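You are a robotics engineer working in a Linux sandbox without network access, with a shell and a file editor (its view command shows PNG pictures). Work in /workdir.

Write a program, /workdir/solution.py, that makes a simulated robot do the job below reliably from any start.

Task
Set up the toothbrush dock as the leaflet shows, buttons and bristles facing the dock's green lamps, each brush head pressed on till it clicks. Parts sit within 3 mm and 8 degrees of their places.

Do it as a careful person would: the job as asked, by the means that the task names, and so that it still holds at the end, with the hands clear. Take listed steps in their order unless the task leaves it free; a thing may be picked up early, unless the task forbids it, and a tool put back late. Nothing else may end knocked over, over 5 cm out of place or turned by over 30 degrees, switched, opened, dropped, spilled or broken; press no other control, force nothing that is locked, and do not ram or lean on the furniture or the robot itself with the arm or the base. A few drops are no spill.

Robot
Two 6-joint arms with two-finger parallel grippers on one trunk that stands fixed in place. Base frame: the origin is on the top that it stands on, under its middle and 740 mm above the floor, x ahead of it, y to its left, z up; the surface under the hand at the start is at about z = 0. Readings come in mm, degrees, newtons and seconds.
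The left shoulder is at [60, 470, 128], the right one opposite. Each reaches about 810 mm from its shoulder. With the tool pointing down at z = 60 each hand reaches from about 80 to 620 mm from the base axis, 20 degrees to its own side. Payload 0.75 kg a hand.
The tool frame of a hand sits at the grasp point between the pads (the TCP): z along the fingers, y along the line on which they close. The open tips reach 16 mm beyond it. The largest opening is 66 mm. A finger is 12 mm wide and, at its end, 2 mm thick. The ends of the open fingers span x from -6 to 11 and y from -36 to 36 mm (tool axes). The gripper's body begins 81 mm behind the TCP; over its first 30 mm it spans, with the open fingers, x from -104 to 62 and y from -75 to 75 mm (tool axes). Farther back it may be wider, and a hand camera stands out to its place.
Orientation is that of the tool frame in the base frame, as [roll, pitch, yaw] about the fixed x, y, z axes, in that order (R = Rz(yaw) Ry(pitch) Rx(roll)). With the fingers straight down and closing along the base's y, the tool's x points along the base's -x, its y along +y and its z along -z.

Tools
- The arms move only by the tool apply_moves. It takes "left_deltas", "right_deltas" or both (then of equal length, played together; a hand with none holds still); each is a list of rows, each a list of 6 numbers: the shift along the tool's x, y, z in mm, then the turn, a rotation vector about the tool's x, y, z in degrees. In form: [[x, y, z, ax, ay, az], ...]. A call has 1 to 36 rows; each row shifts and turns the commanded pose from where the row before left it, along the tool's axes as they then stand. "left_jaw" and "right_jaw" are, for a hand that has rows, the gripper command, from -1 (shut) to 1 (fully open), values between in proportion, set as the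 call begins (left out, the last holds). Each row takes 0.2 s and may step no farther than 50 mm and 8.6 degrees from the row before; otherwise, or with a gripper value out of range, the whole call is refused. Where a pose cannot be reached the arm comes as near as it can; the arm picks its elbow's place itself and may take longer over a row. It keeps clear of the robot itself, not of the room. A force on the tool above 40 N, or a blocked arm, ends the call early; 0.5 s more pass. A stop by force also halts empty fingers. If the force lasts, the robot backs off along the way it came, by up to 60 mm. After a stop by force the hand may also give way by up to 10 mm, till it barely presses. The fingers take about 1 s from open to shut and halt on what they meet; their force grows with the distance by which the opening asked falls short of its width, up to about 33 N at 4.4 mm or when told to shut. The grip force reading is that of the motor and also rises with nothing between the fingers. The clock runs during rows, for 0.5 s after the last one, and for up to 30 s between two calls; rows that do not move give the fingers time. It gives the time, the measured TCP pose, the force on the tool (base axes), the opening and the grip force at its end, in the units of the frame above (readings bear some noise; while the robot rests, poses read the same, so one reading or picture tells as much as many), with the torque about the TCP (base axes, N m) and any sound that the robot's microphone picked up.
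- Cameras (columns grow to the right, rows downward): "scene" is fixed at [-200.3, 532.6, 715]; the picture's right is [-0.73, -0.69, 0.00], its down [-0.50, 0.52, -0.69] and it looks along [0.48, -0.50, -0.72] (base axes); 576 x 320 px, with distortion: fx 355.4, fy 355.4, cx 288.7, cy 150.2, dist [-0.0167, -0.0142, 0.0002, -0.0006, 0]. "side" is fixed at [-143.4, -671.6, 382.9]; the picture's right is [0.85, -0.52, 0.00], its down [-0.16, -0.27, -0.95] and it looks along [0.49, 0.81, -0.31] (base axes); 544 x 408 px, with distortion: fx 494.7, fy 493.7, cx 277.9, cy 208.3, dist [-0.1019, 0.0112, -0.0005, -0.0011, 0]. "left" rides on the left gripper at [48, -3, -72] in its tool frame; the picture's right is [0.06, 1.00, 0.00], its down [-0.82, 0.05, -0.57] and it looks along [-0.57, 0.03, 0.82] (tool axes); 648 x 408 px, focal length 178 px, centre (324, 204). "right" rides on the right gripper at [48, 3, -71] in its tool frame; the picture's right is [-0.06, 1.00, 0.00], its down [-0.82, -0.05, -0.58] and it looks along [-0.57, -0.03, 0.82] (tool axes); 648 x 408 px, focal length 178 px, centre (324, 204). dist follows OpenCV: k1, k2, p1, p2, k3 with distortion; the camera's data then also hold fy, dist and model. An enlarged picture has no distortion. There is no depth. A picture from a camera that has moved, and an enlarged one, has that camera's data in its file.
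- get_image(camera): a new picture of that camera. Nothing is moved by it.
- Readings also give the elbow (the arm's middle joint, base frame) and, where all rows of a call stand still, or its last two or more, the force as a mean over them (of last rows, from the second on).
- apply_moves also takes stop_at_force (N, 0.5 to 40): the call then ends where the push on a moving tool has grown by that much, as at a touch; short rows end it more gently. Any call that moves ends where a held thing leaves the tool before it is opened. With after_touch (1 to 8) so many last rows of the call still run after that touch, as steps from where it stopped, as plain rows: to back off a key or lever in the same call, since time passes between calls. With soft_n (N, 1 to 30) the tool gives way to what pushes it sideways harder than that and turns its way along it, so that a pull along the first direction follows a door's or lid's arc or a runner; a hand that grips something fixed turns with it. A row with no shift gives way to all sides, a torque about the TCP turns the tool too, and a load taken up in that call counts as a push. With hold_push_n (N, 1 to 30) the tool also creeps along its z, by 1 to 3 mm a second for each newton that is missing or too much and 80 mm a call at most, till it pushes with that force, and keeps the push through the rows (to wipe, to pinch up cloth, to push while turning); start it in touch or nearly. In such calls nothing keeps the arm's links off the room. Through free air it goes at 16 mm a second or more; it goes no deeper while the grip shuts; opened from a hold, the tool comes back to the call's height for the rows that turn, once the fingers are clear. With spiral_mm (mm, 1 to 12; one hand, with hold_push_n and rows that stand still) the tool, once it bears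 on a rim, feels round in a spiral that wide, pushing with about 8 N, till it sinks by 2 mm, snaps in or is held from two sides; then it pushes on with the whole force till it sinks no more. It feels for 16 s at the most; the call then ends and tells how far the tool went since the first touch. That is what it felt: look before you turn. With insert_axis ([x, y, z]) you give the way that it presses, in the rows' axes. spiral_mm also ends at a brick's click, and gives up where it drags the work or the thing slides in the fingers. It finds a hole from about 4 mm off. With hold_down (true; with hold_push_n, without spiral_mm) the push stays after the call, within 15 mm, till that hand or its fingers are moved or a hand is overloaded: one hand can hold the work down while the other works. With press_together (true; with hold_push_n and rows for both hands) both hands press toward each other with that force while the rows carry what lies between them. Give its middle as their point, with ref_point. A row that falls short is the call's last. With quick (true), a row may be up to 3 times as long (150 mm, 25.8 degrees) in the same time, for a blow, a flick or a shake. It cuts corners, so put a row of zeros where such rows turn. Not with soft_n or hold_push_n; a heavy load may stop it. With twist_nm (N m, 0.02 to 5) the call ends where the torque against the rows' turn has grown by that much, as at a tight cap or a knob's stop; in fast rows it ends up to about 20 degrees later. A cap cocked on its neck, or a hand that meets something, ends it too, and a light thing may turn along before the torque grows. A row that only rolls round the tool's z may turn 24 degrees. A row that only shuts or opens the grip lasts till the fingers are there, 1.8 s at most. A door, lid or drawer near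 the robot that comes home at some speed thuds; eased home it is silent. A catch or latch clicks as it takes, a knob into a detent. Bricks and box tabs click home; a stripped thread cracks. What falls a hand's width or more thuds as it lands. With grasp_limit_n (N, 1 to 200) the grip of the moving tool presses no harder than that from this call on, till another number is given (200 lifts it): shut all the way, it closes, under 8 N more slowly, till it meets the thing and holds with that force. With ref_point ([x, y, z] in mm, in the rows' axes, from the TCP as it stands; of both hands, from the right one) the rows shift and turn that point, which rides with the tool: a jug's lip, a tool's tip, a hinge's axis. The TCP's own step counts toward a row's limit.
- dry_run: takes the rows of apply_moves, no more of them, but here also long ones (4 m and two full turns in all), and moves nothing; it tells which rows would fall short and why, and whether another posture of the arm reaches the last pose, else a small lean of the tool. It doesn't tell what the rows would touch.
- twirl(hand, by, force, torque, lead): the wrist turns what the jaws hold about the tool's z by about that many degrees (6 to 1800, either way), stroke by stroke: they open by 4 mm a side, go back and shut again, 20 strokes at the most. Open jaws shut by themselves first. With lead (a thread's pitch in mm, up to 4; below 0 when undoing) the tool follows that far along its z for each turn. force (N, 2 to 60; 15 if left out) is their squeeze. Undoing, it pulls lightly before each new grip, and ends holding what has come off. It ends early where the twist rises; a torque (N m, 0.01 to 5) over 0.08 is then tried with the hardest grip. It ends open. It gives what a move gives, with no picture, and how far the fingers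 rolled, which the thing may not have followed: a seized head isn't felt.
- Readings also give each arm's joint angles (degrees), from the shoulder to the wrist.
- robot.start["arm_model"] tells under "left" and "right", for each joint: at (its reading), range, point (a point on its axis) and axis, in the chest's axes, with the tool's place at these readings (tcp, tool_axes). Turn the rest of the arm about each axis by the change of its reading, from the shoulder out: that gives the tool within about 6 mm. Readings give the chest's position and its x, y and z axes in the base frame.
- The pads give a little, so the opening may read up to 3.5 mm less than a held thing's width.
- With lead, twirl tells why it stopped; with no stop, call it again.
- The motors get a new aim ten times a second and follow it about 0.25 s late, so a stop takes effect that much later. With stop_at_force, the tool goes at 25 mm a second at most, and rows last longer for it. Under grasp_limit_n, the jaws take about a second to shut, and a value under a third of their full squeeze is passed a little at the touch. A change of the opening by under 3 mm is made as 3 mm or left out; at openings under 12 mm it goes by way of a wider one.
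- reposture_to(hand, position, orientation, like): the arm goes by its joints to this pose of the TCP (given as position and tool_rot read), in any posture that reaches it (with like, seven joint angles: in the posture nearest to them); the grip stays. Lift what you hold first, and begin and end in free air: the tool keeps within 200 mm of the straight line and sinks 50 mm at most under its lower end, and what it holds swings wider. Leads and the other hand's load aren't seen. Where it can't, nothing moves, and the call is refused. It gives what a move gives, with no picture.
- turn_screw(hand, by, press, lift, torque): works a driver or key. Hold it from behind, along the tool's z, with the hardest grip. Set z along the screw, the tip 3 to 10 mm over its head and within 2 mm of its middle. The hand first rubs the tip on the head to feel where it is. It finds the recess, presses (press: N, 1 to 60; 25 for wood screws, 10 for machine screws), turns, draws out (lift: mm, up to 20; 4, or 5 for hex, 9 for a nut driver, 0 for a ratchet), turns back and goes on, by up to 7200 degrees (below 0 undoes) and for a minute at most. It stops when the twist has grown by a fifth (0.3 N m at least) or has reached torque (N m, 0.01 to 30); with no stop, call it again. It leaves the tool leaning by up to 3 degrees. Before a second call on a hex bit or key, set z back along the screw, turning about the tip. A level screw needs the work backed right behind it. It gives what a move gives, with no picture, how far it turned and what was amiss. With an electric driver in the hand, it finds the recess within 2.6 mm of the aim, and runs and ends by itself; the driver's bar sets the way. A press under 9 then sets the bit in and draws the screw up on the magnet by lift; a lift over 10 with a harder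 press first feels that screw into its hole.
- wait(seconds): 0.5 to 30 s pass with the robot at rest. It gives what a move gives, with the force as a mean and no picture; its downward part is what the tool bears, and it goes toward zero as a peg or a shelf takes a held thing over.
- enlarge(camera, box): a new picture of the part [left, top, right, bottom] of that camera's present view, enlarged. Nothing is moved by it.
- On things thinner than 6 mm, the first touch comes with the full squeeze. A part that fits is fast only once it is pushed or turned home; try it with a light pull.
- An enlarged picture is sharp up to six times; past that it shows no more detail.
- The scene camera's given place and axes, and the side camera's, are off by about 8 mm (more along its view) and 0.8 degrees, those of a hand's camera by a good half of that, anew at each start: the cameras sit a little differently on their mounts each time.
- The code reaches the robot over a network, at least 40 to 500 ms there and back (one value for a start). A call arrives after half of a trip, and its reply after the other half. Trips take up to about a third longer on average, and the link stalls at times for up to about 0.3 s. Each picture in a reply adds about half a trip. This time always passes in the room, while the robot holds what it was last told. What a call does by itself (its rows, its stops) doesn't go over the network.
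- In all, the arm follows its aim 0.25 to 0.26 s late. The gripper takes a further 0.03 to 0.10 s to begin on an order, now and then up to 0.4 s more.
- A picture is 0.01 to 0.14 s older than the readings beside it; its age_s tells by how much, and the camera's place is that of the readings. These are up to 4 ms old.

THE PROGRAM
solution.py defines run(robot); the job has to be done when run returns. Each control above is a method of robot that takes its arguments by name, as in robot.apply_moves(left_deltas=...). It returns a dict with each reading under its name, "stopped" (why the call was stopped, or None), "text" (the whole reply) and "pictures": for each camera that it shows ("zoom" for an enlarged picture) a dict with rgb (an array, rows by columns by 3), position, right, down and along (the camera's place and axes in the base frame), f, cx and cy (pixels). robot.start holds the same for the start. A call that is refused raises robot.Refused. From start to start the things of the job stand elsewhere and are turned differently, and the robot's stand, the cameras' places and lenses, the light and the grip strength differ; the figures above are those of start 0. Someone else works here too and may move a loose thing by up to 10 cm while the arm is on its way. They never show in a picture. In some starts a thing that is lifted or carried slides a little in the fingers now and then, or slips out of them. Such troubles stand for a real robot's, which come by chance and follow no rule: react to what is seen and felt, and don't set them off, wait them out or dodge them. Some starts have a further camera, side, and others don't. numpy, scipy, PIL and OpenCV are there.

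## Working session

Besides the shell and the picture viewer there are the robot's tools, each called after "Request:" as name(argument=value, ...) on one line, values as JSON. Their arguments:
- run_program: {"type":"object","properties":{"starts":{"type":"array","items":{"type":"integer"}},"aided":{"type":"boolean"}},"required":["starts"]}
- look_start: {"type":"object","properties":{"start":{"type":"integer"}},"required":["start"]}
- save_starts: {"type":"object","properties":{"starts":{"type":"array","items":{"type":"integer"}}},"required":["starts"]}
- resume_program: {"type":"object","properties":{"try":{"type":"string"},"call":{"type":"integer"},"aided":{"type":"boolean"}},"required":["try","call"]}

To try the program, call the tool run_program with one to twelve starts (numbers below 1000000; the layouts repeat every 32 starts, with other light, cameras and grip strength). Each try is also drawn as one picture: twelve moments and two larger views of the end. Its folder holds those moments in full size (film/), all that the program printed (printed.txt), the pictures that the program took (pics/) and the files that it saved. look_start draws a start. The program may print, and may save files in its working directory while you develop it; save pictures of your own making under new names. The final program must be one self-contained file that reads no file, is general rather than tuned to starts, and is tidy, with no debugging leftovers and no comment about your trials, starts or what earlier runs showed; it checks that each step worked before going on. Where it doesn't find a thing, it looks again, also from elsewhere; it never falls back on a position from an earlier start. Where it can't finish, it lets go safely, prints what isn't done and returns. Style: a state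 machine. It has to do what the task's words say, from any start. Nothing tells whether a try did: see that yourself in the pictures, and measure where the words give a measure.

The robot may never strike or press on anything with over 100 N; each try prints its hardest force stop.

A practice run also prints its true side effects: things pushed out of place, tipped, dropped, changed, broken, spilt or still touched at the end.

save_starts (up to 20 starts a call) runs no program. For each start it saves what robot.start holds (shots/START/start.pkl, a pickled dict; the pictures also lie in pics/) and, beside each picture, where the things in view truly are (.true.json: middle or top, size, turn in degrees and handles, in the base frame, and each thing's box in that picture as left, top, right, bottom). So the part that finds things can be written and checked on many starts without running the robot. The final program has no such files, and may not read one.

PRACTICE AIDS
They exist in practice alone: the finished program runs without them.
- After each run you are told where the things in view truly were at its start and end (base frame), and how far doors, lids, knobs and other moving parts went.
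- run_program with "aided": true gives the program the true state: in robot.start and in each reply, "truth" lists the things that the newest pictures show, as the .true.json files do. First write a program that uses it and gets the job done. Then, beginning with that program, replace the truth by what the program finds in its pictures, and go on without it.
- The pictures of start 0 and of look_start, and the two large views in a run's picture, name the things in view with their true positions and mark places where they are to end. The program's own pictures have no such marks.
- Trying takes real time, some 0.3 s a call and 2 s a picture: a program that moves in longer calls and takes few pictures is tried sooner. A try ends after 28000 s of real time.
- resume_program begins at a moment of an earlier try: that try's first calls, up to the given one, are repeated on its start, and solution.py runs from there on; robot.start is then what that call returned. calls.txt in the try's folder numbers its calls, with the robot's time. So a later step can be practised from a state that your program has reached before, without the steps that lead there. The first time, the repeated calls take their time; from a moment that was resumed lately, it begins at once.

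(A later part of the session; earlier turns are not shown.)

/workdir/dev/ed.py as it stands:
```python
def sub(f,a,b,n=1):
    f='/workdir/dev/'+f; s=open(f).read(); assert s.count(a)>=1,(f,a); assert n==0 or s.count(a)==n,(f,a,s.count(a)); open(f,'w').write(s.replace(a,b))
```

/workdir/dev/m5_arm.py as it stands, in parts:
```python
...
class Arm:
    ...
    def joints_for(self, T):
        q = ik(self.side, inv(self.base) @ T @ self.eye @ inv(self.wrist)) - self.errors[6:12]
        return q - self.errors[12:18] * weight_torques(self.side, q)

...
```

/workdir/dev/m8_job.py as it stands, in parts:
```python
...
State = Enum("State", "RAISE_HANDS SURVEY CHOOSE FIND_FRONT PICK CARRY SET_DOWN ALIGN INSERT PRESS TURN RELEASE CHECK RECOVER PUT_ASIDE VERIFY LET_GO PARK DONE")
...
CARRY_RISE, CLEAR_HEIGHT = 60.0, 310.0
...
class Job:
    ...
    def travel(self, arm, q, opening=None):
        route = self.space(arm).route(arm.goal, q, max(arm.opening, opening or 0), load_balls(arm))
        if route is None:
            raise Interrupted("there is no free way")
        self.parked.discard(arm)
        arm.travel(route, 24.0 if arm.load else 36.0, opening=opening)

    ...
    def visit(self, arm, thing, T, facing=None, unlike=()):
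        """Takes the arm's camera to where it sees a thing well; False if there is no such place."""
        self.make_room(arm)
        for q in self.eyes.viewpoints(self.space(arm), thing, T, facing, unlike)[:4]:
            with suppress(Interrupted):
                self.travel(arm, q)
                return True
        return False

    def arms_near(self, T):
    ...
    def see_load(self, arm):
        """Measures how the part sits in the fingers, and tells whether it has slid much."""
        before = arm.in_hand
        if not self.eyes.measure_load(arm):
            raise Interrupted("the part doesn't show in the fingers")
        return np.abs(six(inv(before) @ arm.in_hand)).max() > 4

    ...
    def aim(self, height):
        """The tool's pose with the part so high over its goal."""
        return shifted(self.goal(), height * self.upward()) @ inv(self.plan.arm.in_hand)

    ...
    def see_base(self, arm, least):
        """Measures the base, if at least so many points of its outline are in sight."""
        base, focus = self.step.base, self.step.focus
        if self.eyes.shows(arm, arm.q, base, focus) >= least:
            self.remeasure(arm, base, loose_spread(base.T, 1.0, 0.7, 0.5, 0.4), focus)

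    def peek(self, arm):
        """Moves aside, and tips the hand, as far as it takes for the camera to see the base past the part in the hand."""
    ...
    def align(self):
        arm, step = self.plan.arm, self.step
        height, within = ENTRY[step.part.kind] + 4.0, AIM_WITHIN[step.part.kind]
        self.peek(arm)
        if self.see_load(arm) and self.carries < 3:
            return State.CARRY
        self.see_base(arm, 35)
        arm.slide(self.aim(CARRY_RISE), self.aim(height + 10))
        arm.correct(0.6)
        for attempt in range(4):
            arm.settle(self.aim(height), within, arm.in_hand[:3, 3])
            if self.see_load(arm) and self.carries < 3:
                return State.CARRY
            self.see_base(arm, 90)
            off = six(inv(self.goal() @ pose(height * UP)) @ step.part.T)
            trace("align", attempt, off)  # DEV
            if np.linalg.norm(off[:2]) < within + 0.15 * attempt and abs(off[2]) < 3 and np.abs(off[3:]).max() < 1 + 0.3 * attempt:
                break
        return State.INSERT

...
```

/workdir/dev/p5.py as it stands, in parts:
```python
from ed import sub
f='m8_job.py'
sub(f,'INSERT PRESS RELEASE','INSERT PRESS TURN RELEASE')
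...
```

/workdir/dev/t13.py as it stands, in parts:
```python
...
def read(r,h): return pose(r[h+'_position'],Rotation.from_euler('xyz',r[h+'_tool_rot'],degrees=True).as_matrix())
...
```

```bash
cd /workdir/dev; cat > /tmp/x.py <<'E'
from ed import sub
sub('m8_job.py','''        self.peek(arm)
        if self.see_load(arm) and self.carries < 3:
            return State.CARRY
        self.see_base(arm, 35)
''','''        aside = self.peek(arm)
        if self.see_load(arm) and self.carries < 3:
            return State.CARRY
        self.see_base(arm, 35)
        if aside:
            self.travel(arm, arm.joints_for(self.aim(CARRY_RISE)))
''')
sub('m8_job.py','''        if way:
            self.travel(arm, q)
''','''        if way:
            self.travel(arm, q)
        return way > 0
''')
E
PYTHONPATH=. python3 /tmp/x.py; python3 build.py; cat t16.py; grep -n "_resume" -A14 dev_trace.py | head -40
```

```text
2478 lines
import sys, importlib.util, numpy as np
spec=importlib.util.spec_from_file_location('sol','/workdir/solution.py'); S=importlib.util.module_from_spec(spec); sys.modules['sol']=S
import os; os.chdir('/tmp'); spec.loader.exec_module(S)
import glob
def load(run,n):
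    class R: start={}; Refused=Exception
    return S._In(open(glob.glob(f'/workdir/runs/{run}*')[0]+f'/st/{n}.pkl','rb'), None).load()[0]
if __name__=='__main__':
  for n in (62,84,102,124):
    job=load('018',n); a=job.arms[1]; q=a.q
    sh,el,wr=S.link_points(a,q); b=S.hand_balls(66); P=S.carry(a.tool,b[:,:3])
    g=[S.Space._to_rod(P[None,k:k+1],b[k:k+1,3],sh,el,0)[0] for k in range(len(P))]
    print(n,q.round(),sh.round(),el.round(),wr.round(),a.tool[:3,3].round(),min(g),b[np.argmin(g)], job.space(a).gaps(q[None],66)[0,:3])
42:def _resume(robot, path):
43-    job, state, _N['call'], _N['truth'] = _In(open(path, 'rb'), _Spy(robot)).load()
44-    for t in job.things:
45-        if not hasattr(t, 'fell_at'): t.fell_at = None
46-        if not hasattr(t, 'misses'): t.misses = 0
47-    if not hasattr(job, 'errands'): job.errands = []
48-    _N['fit'] = 1000; job.run(state)
49-def trace_trouble(e):
50-    import traceback
51-    trace('INTERRUPTED', e) if isinstance(e, Interrupted) else trace('BUG', traceback.format_exc())
52-def trace_plan(job):
53-    p = job.plan; T = job.step.part.T @ p.tool
54-    trace('PLAN', job.step.part.name, p.arm.side, f'cost {p.cost:.1f} lean {180 - lean_of(T):.0f}', 'q', p.arm.joints_for(T).round(), 'spot', None if p.spot is None else six(p.spot).round())
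55-def trace_survey(job):
56-    for t in job.things[1:]:
```

```bash
cd /workdir/dev && ls && python3 build.py && wc -l /workdir/solution.py m*.py && python3 -c "import ast;ast.parse(open('/workdir/solution.py').read())"
```

```text
bak1
bak2
bak3
bak4
bak5
black.pkl
build.py
dbg.py
dev_trace.py
dg.sh
ds.py
e1.py
e2.py
e3.py
e4.py
e5.py
e6.py
e7.py
ed.py
fl.sh
head.txt
heads.pkl
layouts.py
lg.sh
m0_dev.py
m1_kin.py
m2_shape.py
m3_edge.py
m4_parts.py
m5_arm.py
m6_space.py
m7_eyes.py
m8_job.py
mont.py
old_m1.py
old_m8.py
p1.py
p2.py
p3.py
p4.py
p5.py
probe2.py
probe_lib.py
rf.py
sm.sh
t1.py
t10.py
t11.py
t12.py
t13.py
t14.py
t15.py
t16.py
t17.py
t18.py
t19.py
t2.py
t20.py
t21.py
t22.py
t23.py
t24.py
t25.py
t26.py
t27.py
t28.py
t29.py
t3.py
t30.py
t31.py
t32.py
t33.py
t34.py
t35.py
t36.py
t4.py
t40.py
t41.py
t42.py
t43.py
t44.py
t45.py
t46.py
t5.py
t6.py
t7.py
t8.py
t9.py
v1.py
vf.py
vv.py
x1.py
x2.py
x3.py
x4.py
x4a.py
x5.py
2478 lines
  2478 /workdir/solution.py
     3 m0_dev.py
   187 m1_kin.py
   160 m2_shape.py
   184 m3_edge.py
   208 m4_parts.py
   246 m5_arm.py
   328 m6_space.py
   383 m7_eyes.py
   708 m8_job.py
    15 mont.py
  4900 total
```

```bash
cd /workdir/dev && cat m8_job.py
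```

```text
from m7_eyes import *  # BUILD-DROP
from contextlib import suppress  # BUILD-TOP
from enum import Enum  # BUILD-TOP
# ---------------------------------------------------------------- the job, as a state machine

State = Enum("State", "RAISE_HANDS SURVEY CHOOSE FIND_FRONT PICK CARRY SET_DOWN ALIGN INSERT PRESS TURN RELEASE CHECK RECOVER PUT_ASIDE VERIFY LET_GO PARK DONE")

# places to look at the table from, for the left hand: x, y, z, heading, tilt; a list for each attempt
LOOKOUTS = (((290, 230, 320, 180, 0), (225, 270, 305, 180, 26), (330, 240, 320, 180, -14)),
            ((200, 160, 290, 150, 16), (330, 400, 320, 90, -15), (330, 140, 310, -150, -15)),
            ((180, 330, 310, -120, 10), (260, 110, 300, 100, 0), (350, 330, 320, 180, -12)))
PARKING = (250, 470, 300, 180, 0)
ENTRY = {"tray": POST_TOP - DOCK_TOP, "handle": POST_TOP - DOCK_TOP - TRAY_FLOOR, "ring": COLLAR_TOP - SHOULDER_TOP, "head": SHAFT_TOP - COLLAR_TOP}
AIM_WITHIN = {"tray": 0.6, "handle": 0.8, "ring": 0.9, "head": 0.6}
CARRY_RISE, CLEAR_HEIGHT = 60.0, 310.0
SEATED_WITHIN = {"tray": (5.0, 2.5), "handle": (6.0, 4.0), "ring": (5.0, 8.0), "head": (8.0, 8.0)}   # height and lean; a part that is caught stands well above
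SHAFT_GRIP = 21.0   # height over its seat from which a head may grip the shaft
MOST_FORCE = 32.0
HANDLE_TOP = box_corners((36, 36, 70), (0, 0, 140))
MOST_FAILURES, MOST_MISHAPS, MOST_SEARCHES = 8, 40, 3


class Lost(Exception):
    """A thing isn't where it was last seen."""


class Step:
    """A part and its seat on the thing beneath it."""

    def __init__(self, part, base, offset, needs):
        self.part, self.base, self.offset, self.needs = part, base, pose(offset), needs
        self.focus = HANDLE_TOP if base.kind == "handle" else None
        self.seated = self.done = self.clicked = self.front_sought = False
        self.twist = 0.0   # by which a seated handle and its head are turned off the lamps
        self.failures, self.full_presses, self.barred = 0, 0, []

    @property
    def seat(self):
        return self.base.T @ self.offset

    @property
    def ready(self):
        return self.base.T is not None and all(need.done for need in self.needs)

    @property
    def on_base(self):
        off = (inv(self.seat) @ self.part.T)[:3, 3] if self.base.T is not None else np.full(3, np.inf)
        return np.linalg.norm(off[:2]) < 8 and -14 < off[2] < ENTRY[self.part.kind] + 4

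    def judge(self):
        """Decides from the poses of part and base, as one camera has just seen them, whether the step is done."""
        part, base, off = self.part, self.base, inv(self.seat) @ self.part.T
        height, lean = SEATED_WITHIN[part.kind]
        self.clicked = self.clicked and self.on_base
        pressed = part.kind != "head" or self.clicked or self.full_presses > 1 and off[2, 3] < 2.5
        self.done = self.seated = self.on_base and off[2, 3] < height and lean_of(off) < lean and pressed
        part.rests_on = base if self.on_base else None
        part.level = base.level + self.offset[2, 3] if self.seated and base.level is not None else None
        base.riders.pop(part, None)
        if self.seated:
            part.put(self.seat @ upright(0, 0, 0, yaw_of(off)))
        if self.seated and base.kind == "handle":
            base.riders[part] = inv(base.T) @ part.T
        if self.seated and part.kind == "handle":
            turns = [yaw_of(off @ offset) for piece, offset in part.pieces if piece.kind != "ring"]
            self.twist = (min(turns) + max(turns)) / 2
            self.done = part.faced and (np.abs(turns).max() < min(3.5 + self.failures, 7.0) or abs(self.twist) < 2)
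            for beneath in self.needs:
                beneath.done |= beneath.part.T is not None and beneath.on_base
        trace("judge", self.part.name, six(off), self.done, self.twist)  # DEV


class Job:
    def __init__(self, robot):
        self.robot = robot
        self.arms = [Arm(robot, side) for side in ("left", "right")]
        self.dock, self.leaflet, tray = make_dock(), make_leaflet(), make_tray()
        block, board = make_holders()
        layers = [[Step(tray, self.dock, (0, POST_Y, DOCK_TOP), [])], [], [], []]
        for number, k in enumerate((1, 0, 2)):
            handle, ring, head = make_handle(BRUSHES[k][0]), make_ring(BRUSHES[k][1]), make_head(number + 1)
            handle.holder, head.holder = block, board
            layers[1].append(Step(handle, self.dock, ((k - 1) * POST_PITCH, POST_Y, DOCK_TOP + TRAY_FLOOR), layers[0]))
            layers[2].append(Step(ring, handle, (0, 0, SHOULDER_TOP), layers[1][-1:]))
            layers[3].append(Step(head, handle, (0, 0, COLLAR_TOP), layers[2][-1:]))
        self.steps = sum(layers, [])
        self.things = [make_pole(), self.dock, self.leaflet, board, block] + [step.part for step in self.steps]
        self.eyes = Eyes(robot, self.arms, self.things)
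        self.step, self.plan, self.goal_turn = None, None, EYE
        self.errands = []   # steps whose parts are first to be put aside
        self.searching, self.parked = True, set()
        self.mishaps = self.reviews = self.carries = 0

    def run(self, state=State.RAISE_HANDS):
        while state is not State.DONE:
            trace_state(self, state)  # DEV
            try:
                state = getattr(self, state.name.lower())()
            except Lost as lost:
                trace("LOST", lost.args[0].name)  # DEV
                self.forget(lost.args[0])
                state = self.after_mishap(state)
            except Exception as trouble:
                trace_trouble(trouble)  # DEV
                state = self.after_mishap(state)
        left = [step.part.name for step in self.steps if not step.done]
        print("Not in place: " + ", ".join(left) if left else "The dock is set up.")

    def after_mishap(self, state):
        self.mishaps += 1
        if self.step:
            self.step.failures += 1
        if state in (State.LET_GO, State.PARK):
            return State.PARK if state is State.LET_GO else State.DONE
        return State.RECOVER if self.mishaps < MOST_MISHAPS else State.LET_GO

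    # ------------------------------------------------------------ moving about

    def other(self, arm):
        return self.arms[1 - self.arms.index(arm)]

    def placed(self, but=None):
        """The things with their poses; one that is lost still counts as being where it was."""
        poses = [(thing, thing.was if thing.T is None else thing.T) for thing in self.things if thing is not but and not thing.rides]
        return [(thing, T) for thing, T in poses if T is not None]

    def space(self, arm):
        """The arm's room; while things are being sought, it keeps above all that they might fill."""
        placed, floor = self.placed(but=arm.load), 0.0
        if self.searching and not arm.load:
            floor = max([thing.top + 25 for thing in self.things if thing.T is None and thing is not self.leaflet], default=0.0)
            if self.leaflet.T is None:
                placed += [(self.leaflet, upright(520, y, 0, -90)) for y in (-200, 200)]
        return Space(arm, self.other(arm), placed, floor)

    def lookout(self, arm, place):
        x, y, z, heading, tilt = place
        side = np.sign(SHOULDER[arm.side][1])
        return arm.joints_for(pose((x, side * y, z), tool_down(side * heading, tilt)))

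    def go(self, arm, q, opening=None):
        """Travels to these joint angles, with the other arm parked."""
        if joint_room(q) < -0.4:
            raise Interrupted("the place is out of reach")
        self.make_room(arm)
        self.travel(arm, q, opening)

    def make_room(self, arm):
        other = self.other(arm)
        if other not in self.parked:
            self.travel(other, self.lookout(other, PARKING))
            self.parked.add(other)

    def travel(self, arm, q, opening=None):
        route = self.space(arm).route(arm.goal, q, max(arm.opening, opening or 0), load_balls(arm))
        if route is None:
            raise Interrupted("there is no free way")
        self.parked.discard(arm)
        arm.travel(route, 24.0 if arm.load else 36.0, opening=opening)

    @staticmethod
    def rise(arm, height, pace=15.0, **options):
        """Goes straight up or down, as far as the arm reaches."""
        path = arm.joints_for(shifted(arm.tool_at(arm.goal), np.outer(np.linspace(0, height, 2 + int(abs(height) / pace))[1:], UP)))
        path[:, 0] = np.clip(path[:, 0], Q_LOW[0], Q_HIGH[0])
        path = path[np.cumprod(joint_room(path) > min(joint_room(arm.goal), 0) - 0.3) > 0]
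        if abs(height) > 1 and len(path):
            arm.travel(path, 1.1 * pace, **options)

    # ------------------------------------------------------------ finding things

    def sought(self, patience):
        """The things that aren't found, but for those that so many searches have missed."""
        return [thing for thing in self.things if thing.T is None and thing.misses < patience]

    def cargo(self, thing):
        """All that stands on a thing."""
        return [piece for other in self.things if other.rests_on is thing for piece in [other] + self.cargo(other)]

    def forget(self, thing):
        """Marks a thing as not found, with all that it stood on or under, since they may have moved together."""
        while thing.rests_on:
            thing = thing.rests_on
        lost = [piece for piece in [thing] + self.cargo(thing) if piece.T is not None]
        for piece in lost:
            piece.was, piece.T = piece.T, None
            piece.mark = piece.last_view = piece.level = None
            if not any(rider.kind == "head" for rider in piece.riders):
                piece.riders = {}
        for step in self.steps:
            if step.part in lost and not step.part.rides:
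                step.done = step.seated = step.front_sought = False

    def note_drop(self, arm):
        """Marks the part that left the fingers as not found; over its seat, it may have fallen into place."""
        part, arm.load, on_base = arm.load, None, self.step.on_base
        pieces = [part] + self.cargo(part)
        self.forget(part)
        for piece in pieces:
            piece.fell_at, piece.was = piece.was[:3, 3], None
        if on_base:
            part.was = self.step.seat @ self.goal_turn @ pose(SHAFT_GRIP * UP * (part.kind == "head"))

    def look_around(self, attempt):
        views = []
        for arm in self.arms:
            for place in LOOKOUTS[attempt] if not arm.load else ():
                q = self.lookout(arm, place)
                if joint_room(q) > 0 and self.space(arm).gaps(q[None], FULL_OPENING).min() > 8:
                    self.go(arm, q, FULL_OPENING)
                    views.append(self.eyes.picture(arm))
        return views

    def evidence(self, thing, views):
        for pic in views:
            pic.camera = pic.arm.camera_at(pic.q)
        cargo = self.cargo(thing) + [other for other in self.things if other.holder is thing and other.T is None]
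        return Evidence(views, thing, [other for other in self.eyes.known(but=thing) if other is not thing.holder], cargo)

    def visit(self, arm, thing, T, facing=None, unlike=()):
        """Takes the arm's camera to where it sees a thing well; False if there is no such place."""
        self.make_room(arm)
        for q in self.eyes.viewpoints(self.space(arm), thing, T, facing, unlike)[:4]:
            with suppress(Interrupted):
                self.travel(arm, q)
                return True
        return False

    def arms_near(self, T):
        """The arms with empty hands, the nearer first."""
        return sorted((arm for arm in self.arms if not arm.load), key=lambda arm: np.linalg.norm(T[:3, 3] - SHOULDER[arm.side]))

    def inspect(self, thing, T, arms):
        """Looks closely at where a thing is guessed to be; if its outline fits, it is found, and the arm is returned."""
        propped = thing.fell_at is not None and thing.rests_on is None and (lean_of(T) > 1 or T[2, 3] > 1)
        cov = loose_spread(T, 9, 4) if thing.kind == "leaflet" else loose_spread(T, 4, 4, *((4, 4) if propped or lies(T) else (0.5, 0.4)))
        postures = {arm: [] for arm in arms}
        for arm in 2 * arms[:1] + 2 * arms[1:]:
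            if sum(map(len, postures.values())) < (3 if thing.rests_on else 2) and self.visit(arm, thing, T, unlike=postures[arm]):
                postures[arm].append(arm.q)
                fit, pic = self.eyes.identify(arm, thing, T, cov)
                if fit:
                    thing.put(fit.T)
                    thing.last_view = arm, pic.q
                    if thing.kind in ("dock", "holder"):
                        thing.mark, thing.level = self.eyes.calibration.add(arm, pic.q, fit), 0.0
                        self.update_marks()
                    return arm
        return None

    def update_marks(self):
        for thing in self.things:
            if thing.mark is not None:
                thing.T = self.eyes.calibration.marks[thing.mark]

    def calibrate(self, arm):
        """Views the dock from new postures till the arm's errors are known; False if the dock is no longer there."""
        postures, misses = [seen[1] for seen in self.eyes.calibration.sightings if seen[0] is arm], 0
        while misses < 3 and sum(seen[0] is arm for seen in self.eyes.calibration.sightings) < 4:
            fit = None
            if self.visit(arm, self.dock, self.dock.T, unlike=postures):
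                postures.append(arm.q)
                fit, pic = self.eyes.identify(arm, self.dock, self.dock.T, loose_spread(self.dock.T, 0.5, 0.2), self.dock.mark)
            if fit and abs(wrap(yaw_of(fit.T) - yaw_of(self.dock.T))) < 25:
                self.eyes.calibration.add(arm, pic.q, fit, self.dock.mark)
                self.update_marks()
            else:
                misses += 1
        return misses < 3

    def find_dock_first(self, views):
        """Finds the dock before the arms are calibrated, when each picture has to stand by itself."""
        found = [(score, T, pic.arm) for pic in views for score, T in guesses(self.evidence(self.dock, [pic]))]
        for score, T, arm in sorted(found, key=lambda guess: -guess[0])[:5]:
            if self.inspect(self.dock, T, [arm]):
                if not (self.calibrate(arm) and self.calibrate(self.other(arm))):
                    self.forget(self.dock)
                return

    def is_free(self, thing, T):
        """Whether a thing can be here without cutting into another."""
        others = [(other, other.T) for other in self.eyes.known(but=thing) if other is not thing.holder and other.holder is not thing]
        return Space(self.arms[0], None, others).room_for(carry(T, thing.inner)[None], 0.0)[0] > 1

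    def candidates(self, thing, views):
        """Poses at which to look for a thing: where it stood, on what carried it; in its holder; wherever its colour shows."""
        support, holder = thing.rests_on, thing.holder
        if thing.was is not None:
< truncated lines 289-404 >
...             return State.PICK
        self.errands = []
        for self.step in self.steps:
            step = self.step
            if not step.done and step.failures < MOST_FAILURES and step.part.T is not None and step.ready:
                if not (step.part.faced or step.front_sought or lies(step.part.T)):
                    return State.FIND_FRONT
                self.plan = self.planner().best(step.barred)
                if self.plan:
                    trace_plan(self)  # DEV
                    return State.PICK
                step.failures += 3
                self.errands = self.errands_to_free(step)
                if self.errands:
                    return State.CHOOSE
                raise Lost(step.part)
        self.step = self.plan = None
        return State.SURVEY if self.sought(MOST_SEARCHES) else State.VERIFY

    def errands_to_free(self, step):
        """For a part that is hemmed in: the steps of the fewest handles to take off the dock, and its own; each part goes aside."""
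        handles = [other for other in self.steps if other.part.kind == "handle" and other.done]
        handles.sort(key=lambda other: np.linalg.norm(other.part.T[:2, 3] - carry(step.part.T, step.part.middle)[:2]))
        for count in range(1, len(handles) + 1):
            gone = [other.part for other in handles[:count]]
            rest = [(thing, T) for thing, T in self.placed(but=step.part) if thing not in gone]
            if Planner(self.arms, rest, step.part, None).best(aside=True):
                return handles[:count] + [step]
        return []

    def find_front(self):
        """Looks at a handle from one side after the other till its panel shows."""
        step, handle = self.step, self.step.part
        step.front_sought = True
        near, far = self.arms_near(handle.T)
        for arm, turn in ((near, 0), (near, 110), (near, -110), (far, 40), (far, 180), (near, 180)):
            if self.visit(arm, handle, handle.T, spin(2, turn) @ -handle.T[:3, 1]):
                self.remeasure(arm, handle, loose_spread(handle.T, 2.5, 3, 0.5, 0.6))
                if handle.faced:
                    if step.on_base:
                        self.judge(step, arm)
                    break
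        return State.CHOOSE

    def see_part(self, cov, most_turn):
        """Measures the part that is to be picked, and tells by how much it is spun; the grasp follows only a slight spin."""
        part, before = self.step.part, self.step.part.T
        self.remeasure(self.plan.arm, part, cov)
        turn = yaw_of(inv(before) @ part.T)
        if lies(part.T) or abs(turn) > most_turn and part.kind != "tray":
            self.plan.tool = upright(0, 0, 0, -turn) @ self.plan.tool
        return abs(turn)

    def pick(self):
        part, plan, arm = self.step.part, self.plan, self.plan.arm
        stays = self.step.on_base and not self.errands and (part.kind == "head" or self.step.seated and part.faced and abs(self.step.twist) < 25)
        self.step.barred.append((arm, plan.tool))
        self.go(arm, arm.joints_for(shifted(part.T @ plan.tool, RISE_OVER[part.kind] * UP)), plan.opening)
        turn = self.see_part(loose_spread(part.T, 2.5, 3, 0.5, 0.6), 20)
        cost = hand_cost(Space(arm, None, self.placed()), (part.T @ plan.tool)[None], np.array([plan.opening]), 20.0)[0]
        if not np.isfinite(cost) or turn > 20 and not lies(part.T):
            raise Interrupted("the grasp no longer fits")
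        arm.slide(*shifted(part.T @ plan.tool, np.outer((RISE_OVER[part.kind] - 8, 10), UP)))
        arm.correct(0.6)
        for _ in range(3):
            arm.settle(part.T @ plan.tool, 0.9)
            self.see_part(loose_spread(part.T, 1.0, 1.5, 0.5, 0.4), 6)
            off = six(inv(part.T @ plan.tool) @ arm.tool)
            trace("grasp off", off)  # DEV
            miss = np.abs(off[:3] / (1.5, 1.0, 2.0)).max()
            if miss < 1:
                break
        if miss > 2.2:
            raise Interrupted("the fingers do not get round the part")
        if stays:
            self.eyes.measure(arm, self.step.base, loose_spread(self.step.base.T, 1.0, 0.7), self.step.focus)
        arm.set_opening(0.0)
        trace("grip", arm.opening, plan.width)  # DEV
        if not max(plan.width - 5, 0.3) < arm.opening < plan.width + 2.5:
            raise Interrupted("the fingers did not close on the part")
        in_hand = inv(arm.tool) @ part.T
        in_hand[1, 3] -= carry(in_hand, carry(plan.tool, PAD))[1]
        arm.load, arm.in_hand, arm.held_width = part, in_hand, arm.opening
        part.rests_on = part.mark = part.level = None
        self.goal_turn, self.carries = EYE, 0
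        if stays:
            plan.spot = None
            return State.PRESS if part.kind == "head" else State.TURN
        self.step.done = self.step.seated = False
        self.rise(arm, CARRY_RISE, 10.0)
        self.see_load(arm)
        self.step.barred.pop()
        part.holder = None
        if not part.faced and plan.spot is None and self.step.failures < MOST_FAILURES // 2:
            self.step.failures += 2
            return State.PUT_ASIDE
        return State.CARRY

    def goal(self):
        """Where the part in the hand is to go."""
        return (self.step.seat if self.plan.spot is None else self.plan.spot) @ self.goal_turn

    def upward(self):
        return self.step.seat[:3, 2] if self.plan.spot is None else UP

    def aim(self, height):
        """The tool's pose with the part so high over its goal."""
        return shifted(self.goal(), height * self.upward()) @ inv(self.plan.arm.in_hand)

    def height(self):
        """How high the part is over its goal."""
        return (self.step.part.T - self.goal())[:3, 3] @ self.upward()

    def stuck_on(self):
        """Whether the part in the hand is a head so far down its shaft that it would lift the handle."""
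        step = self.step
        return step.part.kind == "head" and self.plan.spot is None and step.base.T is not None and self.height() < SHAFT_GRIP

    def carry(self):
        arm, part = self.plan.arm, self.step.part
        self.goal_turn, turns = EYE, likenesses_of(part)
        self.carries += 1
        tools = self.goal() @ turns @ inv(arm.in_hand)
        space = Space(arm, None, self.placed(but=part) + [(part, self.goal())])
        cost = hand_cost(space, tools, np.full(len(tools), self.plan.opening), CARRY_RISE)
        cost += np.linalg.norm((arm.joints_for(tools) - arm.goal) * JOINT_COST, axis=1) / 150
        if not np.isfinite(cost).any():
            self.carries += 3
            raise Interrupted("the part can't be placed as it is held")
        self.goal_turn = turns[cost.argmin()]
        self.go(arm, arm.joints_for(self.aim(CARRY_RISE)))
        return State.ALIGN if self.plan.spot is None else State.SET_DOWN

    def put_aside(self):
        """Finds a spot on the table for a part that can't go to its seat as it is held."""
        self.step.barred.append((self.plan.arm, self.plan.tool))
        self.plan.spot = self.planner().spot_for(self.plan.arm, self.plan.opening)
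        return State.LET_GO if self.plan.spot is None else State.CARRY

    def set_down(self):
        arm = self.plan.arm
        self.eyes.measure_load(arm)
        arm.slide(self.aim(16.0))
        arm.correct(0.6)
        arm.settle(self.aim(6.0), 1.0)
        if not self.lower(1.0, -1.0, -3.0, -5.0, -7.0, -9.0):
            raise Interrupted("the part did not meet the table")
        return State.RELEASE

    def lower(self, *heights):
        """Lowers the part through these heights over its goal till something bears it, and tells whether something does."""
        arm = self.plan.arm
        for height in heights:
            arm.slide(self.aim(height), pace=4.0)
            trace("lower", height, self.height(), arm.force)  # DEV
            if arm.force[2] > TOUCH or height <= -3 and self.height() > height + 2:
                return True
        return False

    def see_base(self, arm, least):
        """Measures the base, if at least so many points of its outline are in sight."""
        base, focus = self.step.base, self.step.focus
        if self.eyes.shows(arm, arm.q, base, focus) >= least:
            self.remeasure(arm, base, loose_spread(base.T, 1.0, 0.7, 0.5, 0.4), focus)

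    def peek(self, arm):
        """Moves aside, and tips the hand, as far as it takes for the camera to see the base past the part in the hand."""
        space, hover, views = self.space(arm), self.aim(CARRY_RISE), []
        asides = np.vstack([[0, 0, 0], around(25, [0], 8), around(50, [0], 8)]) @ self.goal()[:3, :3].T
        for tip, spread in ((0, 1), (14, 1), (0, 2), (28, 1)):
            postures = arm.joints_for(shifted(hover @ step_of((0, 0, 0, 0, tip, 0)), spread * asides + tip * UP))
            for q, aside in zip(postures, spread * np.linalg.norm(asides, axis=1)):
                if joint_room(q) > 0.5 and space.gaps(q[None], arm.opening, load_balls(arm)).min() > 10:
                    shown = self.eyes.shows(arm, q, self.step.base, self.step.focus)
                    views.append((min(shown, 120) - 0.6 * aside - tip - 100 * (shown < 45), aside + tip, q))
            if any(worth > 10 for worth, _, _ in views):
                break
        worth, way, q = max(views, key=lambda view: view[0], default=(0, 0, None))
        trace("peek", worth, way)  # DEV
        if way:
            self.travel(arm, q)
        return way > 0

    def align(self):
        arm, step = self.plan.arm, self.step
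        height, within = ENTRY[step.part.kind] + 4.0, AIM_WITHIN[step.part.kind]
        aside = self.peek(arm)
        if self.see_load(arm) and self.carries < 3:
            return State.CARRY
        self.see_base(arm, 35)
        if aside:
            self.travel(arm, arm.joints_for(self.aim(CARRY_RISE)))
        arm.slide(self.aim(CARRY_RISE), self.aim(height + 10))
        arm.correct(0.6)
        for attempt in range(4):
            arm.settle(self.aim(height), within, arm.in_hand[:3, 3])
            if self.see_load(arm) and self.carries < 3:
                return State.CARRY
            self.see_base(arm, 90)
            off = six(inv(self.goal() @ pose(height * UP)) @ step.part.T)
            trace("align", attempt, off)  # DEV
            if np.linalg.norm(off[:2]) < within + 0.15 * attempt and abs(off[2]) < 3 and np.abs(off[3:]).max() < 1 + 0.3 * attempt:
                break
        return State.INSERT

    def insert(self):
        kind = self.step.part.kind
        self.lower(ENTRY[kind] - 3.5, ENTRY[kind] - 6.5)
        if self.height() > ENTRY[kind] - 2.7:
            raise Interrupted("the part does not go on")
        if kind == "head":
            return State.PRESS
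        self.lower(0.5, -2.5)
        if self.height() > SEATED_WITHIN[kind][0]:
            raise Interrupted("the part does not go down")
        return State.RELEASE

    def press(self):
        """Pushes the head down its shaft, with no more force than keeps it going, till it clicks."""
        arm, seat, force = self.plan.arm, self.goal(), 0.0
        arm.heard_click = False
        while not arm.heard_click and force < MOST_FORCE and carry(inv(seat) @ arm.tool, PAD)[2] > 6.5:
            before = self.height()
            arm.push(self.aim(before - 2.5), -force * seat[:3, 2], seat[:3, 3])
            trace("press", force, six(inv(self.goal()) @ arm.load.T), arm.force, arm.heard_click, carry(inv(seat) @ arm.tool, PAD)[2], arm.opening)  # DEV
            arm.correct(0.5, arm.joints_for(self.aim(self.height())))
            if self.height() > before - 1.5 and not arm.heard_click:
                force += 2.5
                if force in (7.5, 15.0):
                    self.eyes.measure_load(arm)
        self.step.full_presses += force >= MOST_FORCE
        return State.RELEASE

    def turn(self):
        """Twists a handle on its post till the brush faces the lamps."""
        arm = self.plan.arm
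        arm.slide(turned_about(arm.tool_at(arm.goal), self.step.part.T[:3, 3], spin(2, -self.step.twist)), pace=5.0)
        return State.RELEASE

    def release(self):
        arm, step = self.plan.arm, self.step
        arm.relax()
        step.clicked |= arm.heard_click and self.stuck_on()
        height = 0.0 if step.clicked else max(self.height(), 0.0)
        step.part.put(shifted(self.goal(), height * self.upward()) @ upright(0, 0, 0, yaw_of(inv(self.goal()) @ step.part.T)))
        step.part.rests_on = step.base if self.plan.spot is None else None
        step.part.level = None if step.part.rests_on or lies(step.part.T) else 0.0
        step.part.last_view, step.front_sought = (arm, arm.q), False
        arm.load, arm.heard_click, self.errands = None, False, self.errands[1:]
        arm.set_opening(self.plan.opening)
        self.rise(arm, RISE_OVER[step.part.kind], 12.0)
        return State.CHECK

    def check(self):
        arm, step = self.plan.arm, self.step
        self.remeasure(arm, step.part, loose_spread(step.part.T, 1.5, 3.0, 1.5, 1.2))
        if self.plan.spot is None:
            self.judge(step, arm)
        step.failures += 0 if step.done else 1 if self.plan.spot is None else 0.5
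        return State.CHOOSE

    def recover(self):
        """Gets the hands clear after a mishap, and goes on from what is left."""
        for arm in self.arms:
            if arm in self.parked:
                continue
            if arm.dropped:
                self.note_drop(arm)
            if arm.load and self.stuck_on() and self.step.on_base:
                return State.RELEASE
            if not arm.load and self.plan and arm is self.plan.arm and arm.opening < self.plan.opening - 3:
                arm.set_opening(self.plan.opening)
            self.rise(arm, np.clip(CLEAR_HEIGHT - arm.tool[2, 3], 0, CARRY_RISE if arm.load else 90.0), 12.0)
        return State.SURVEY if self.sought(1) else self.going_on()

    def verify(self):
        """Looks the finished dock over, and opens again any step that no longer holds."""
        self.reviews += 1
        done = [step for step in self.steps if step.done]
        if not done or self.reviews > 3:
            return State.PARK
        for step in done:
            if step.base is self.dock:
                self.review(step)
        return State.PARK if all(step.done for step in done) else State.CHOOSE

    def let_go(self):
        """Lowers a part that can't be put anywhere else till it touches, and opens the fingers."""
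        for arm in self.arms:
            if arm.load:
                with suppress(Interrupted):
                    self.rise(arm, -arm.load.T[2, 3], 8.0, stop_at_force=8)
                self.note_drop(arm)
                arm.set_opening(self.plan.opening)
                self.rise(arm, 90.0)
        return State.SURVEY if self.mishaps < MOST_MISHAPS else State.PARK

    def park(self):
        for arm in self.arms:
            self.make_room(arm)
        return State.DONE


def run(robot):
    Job(robot).run()
```

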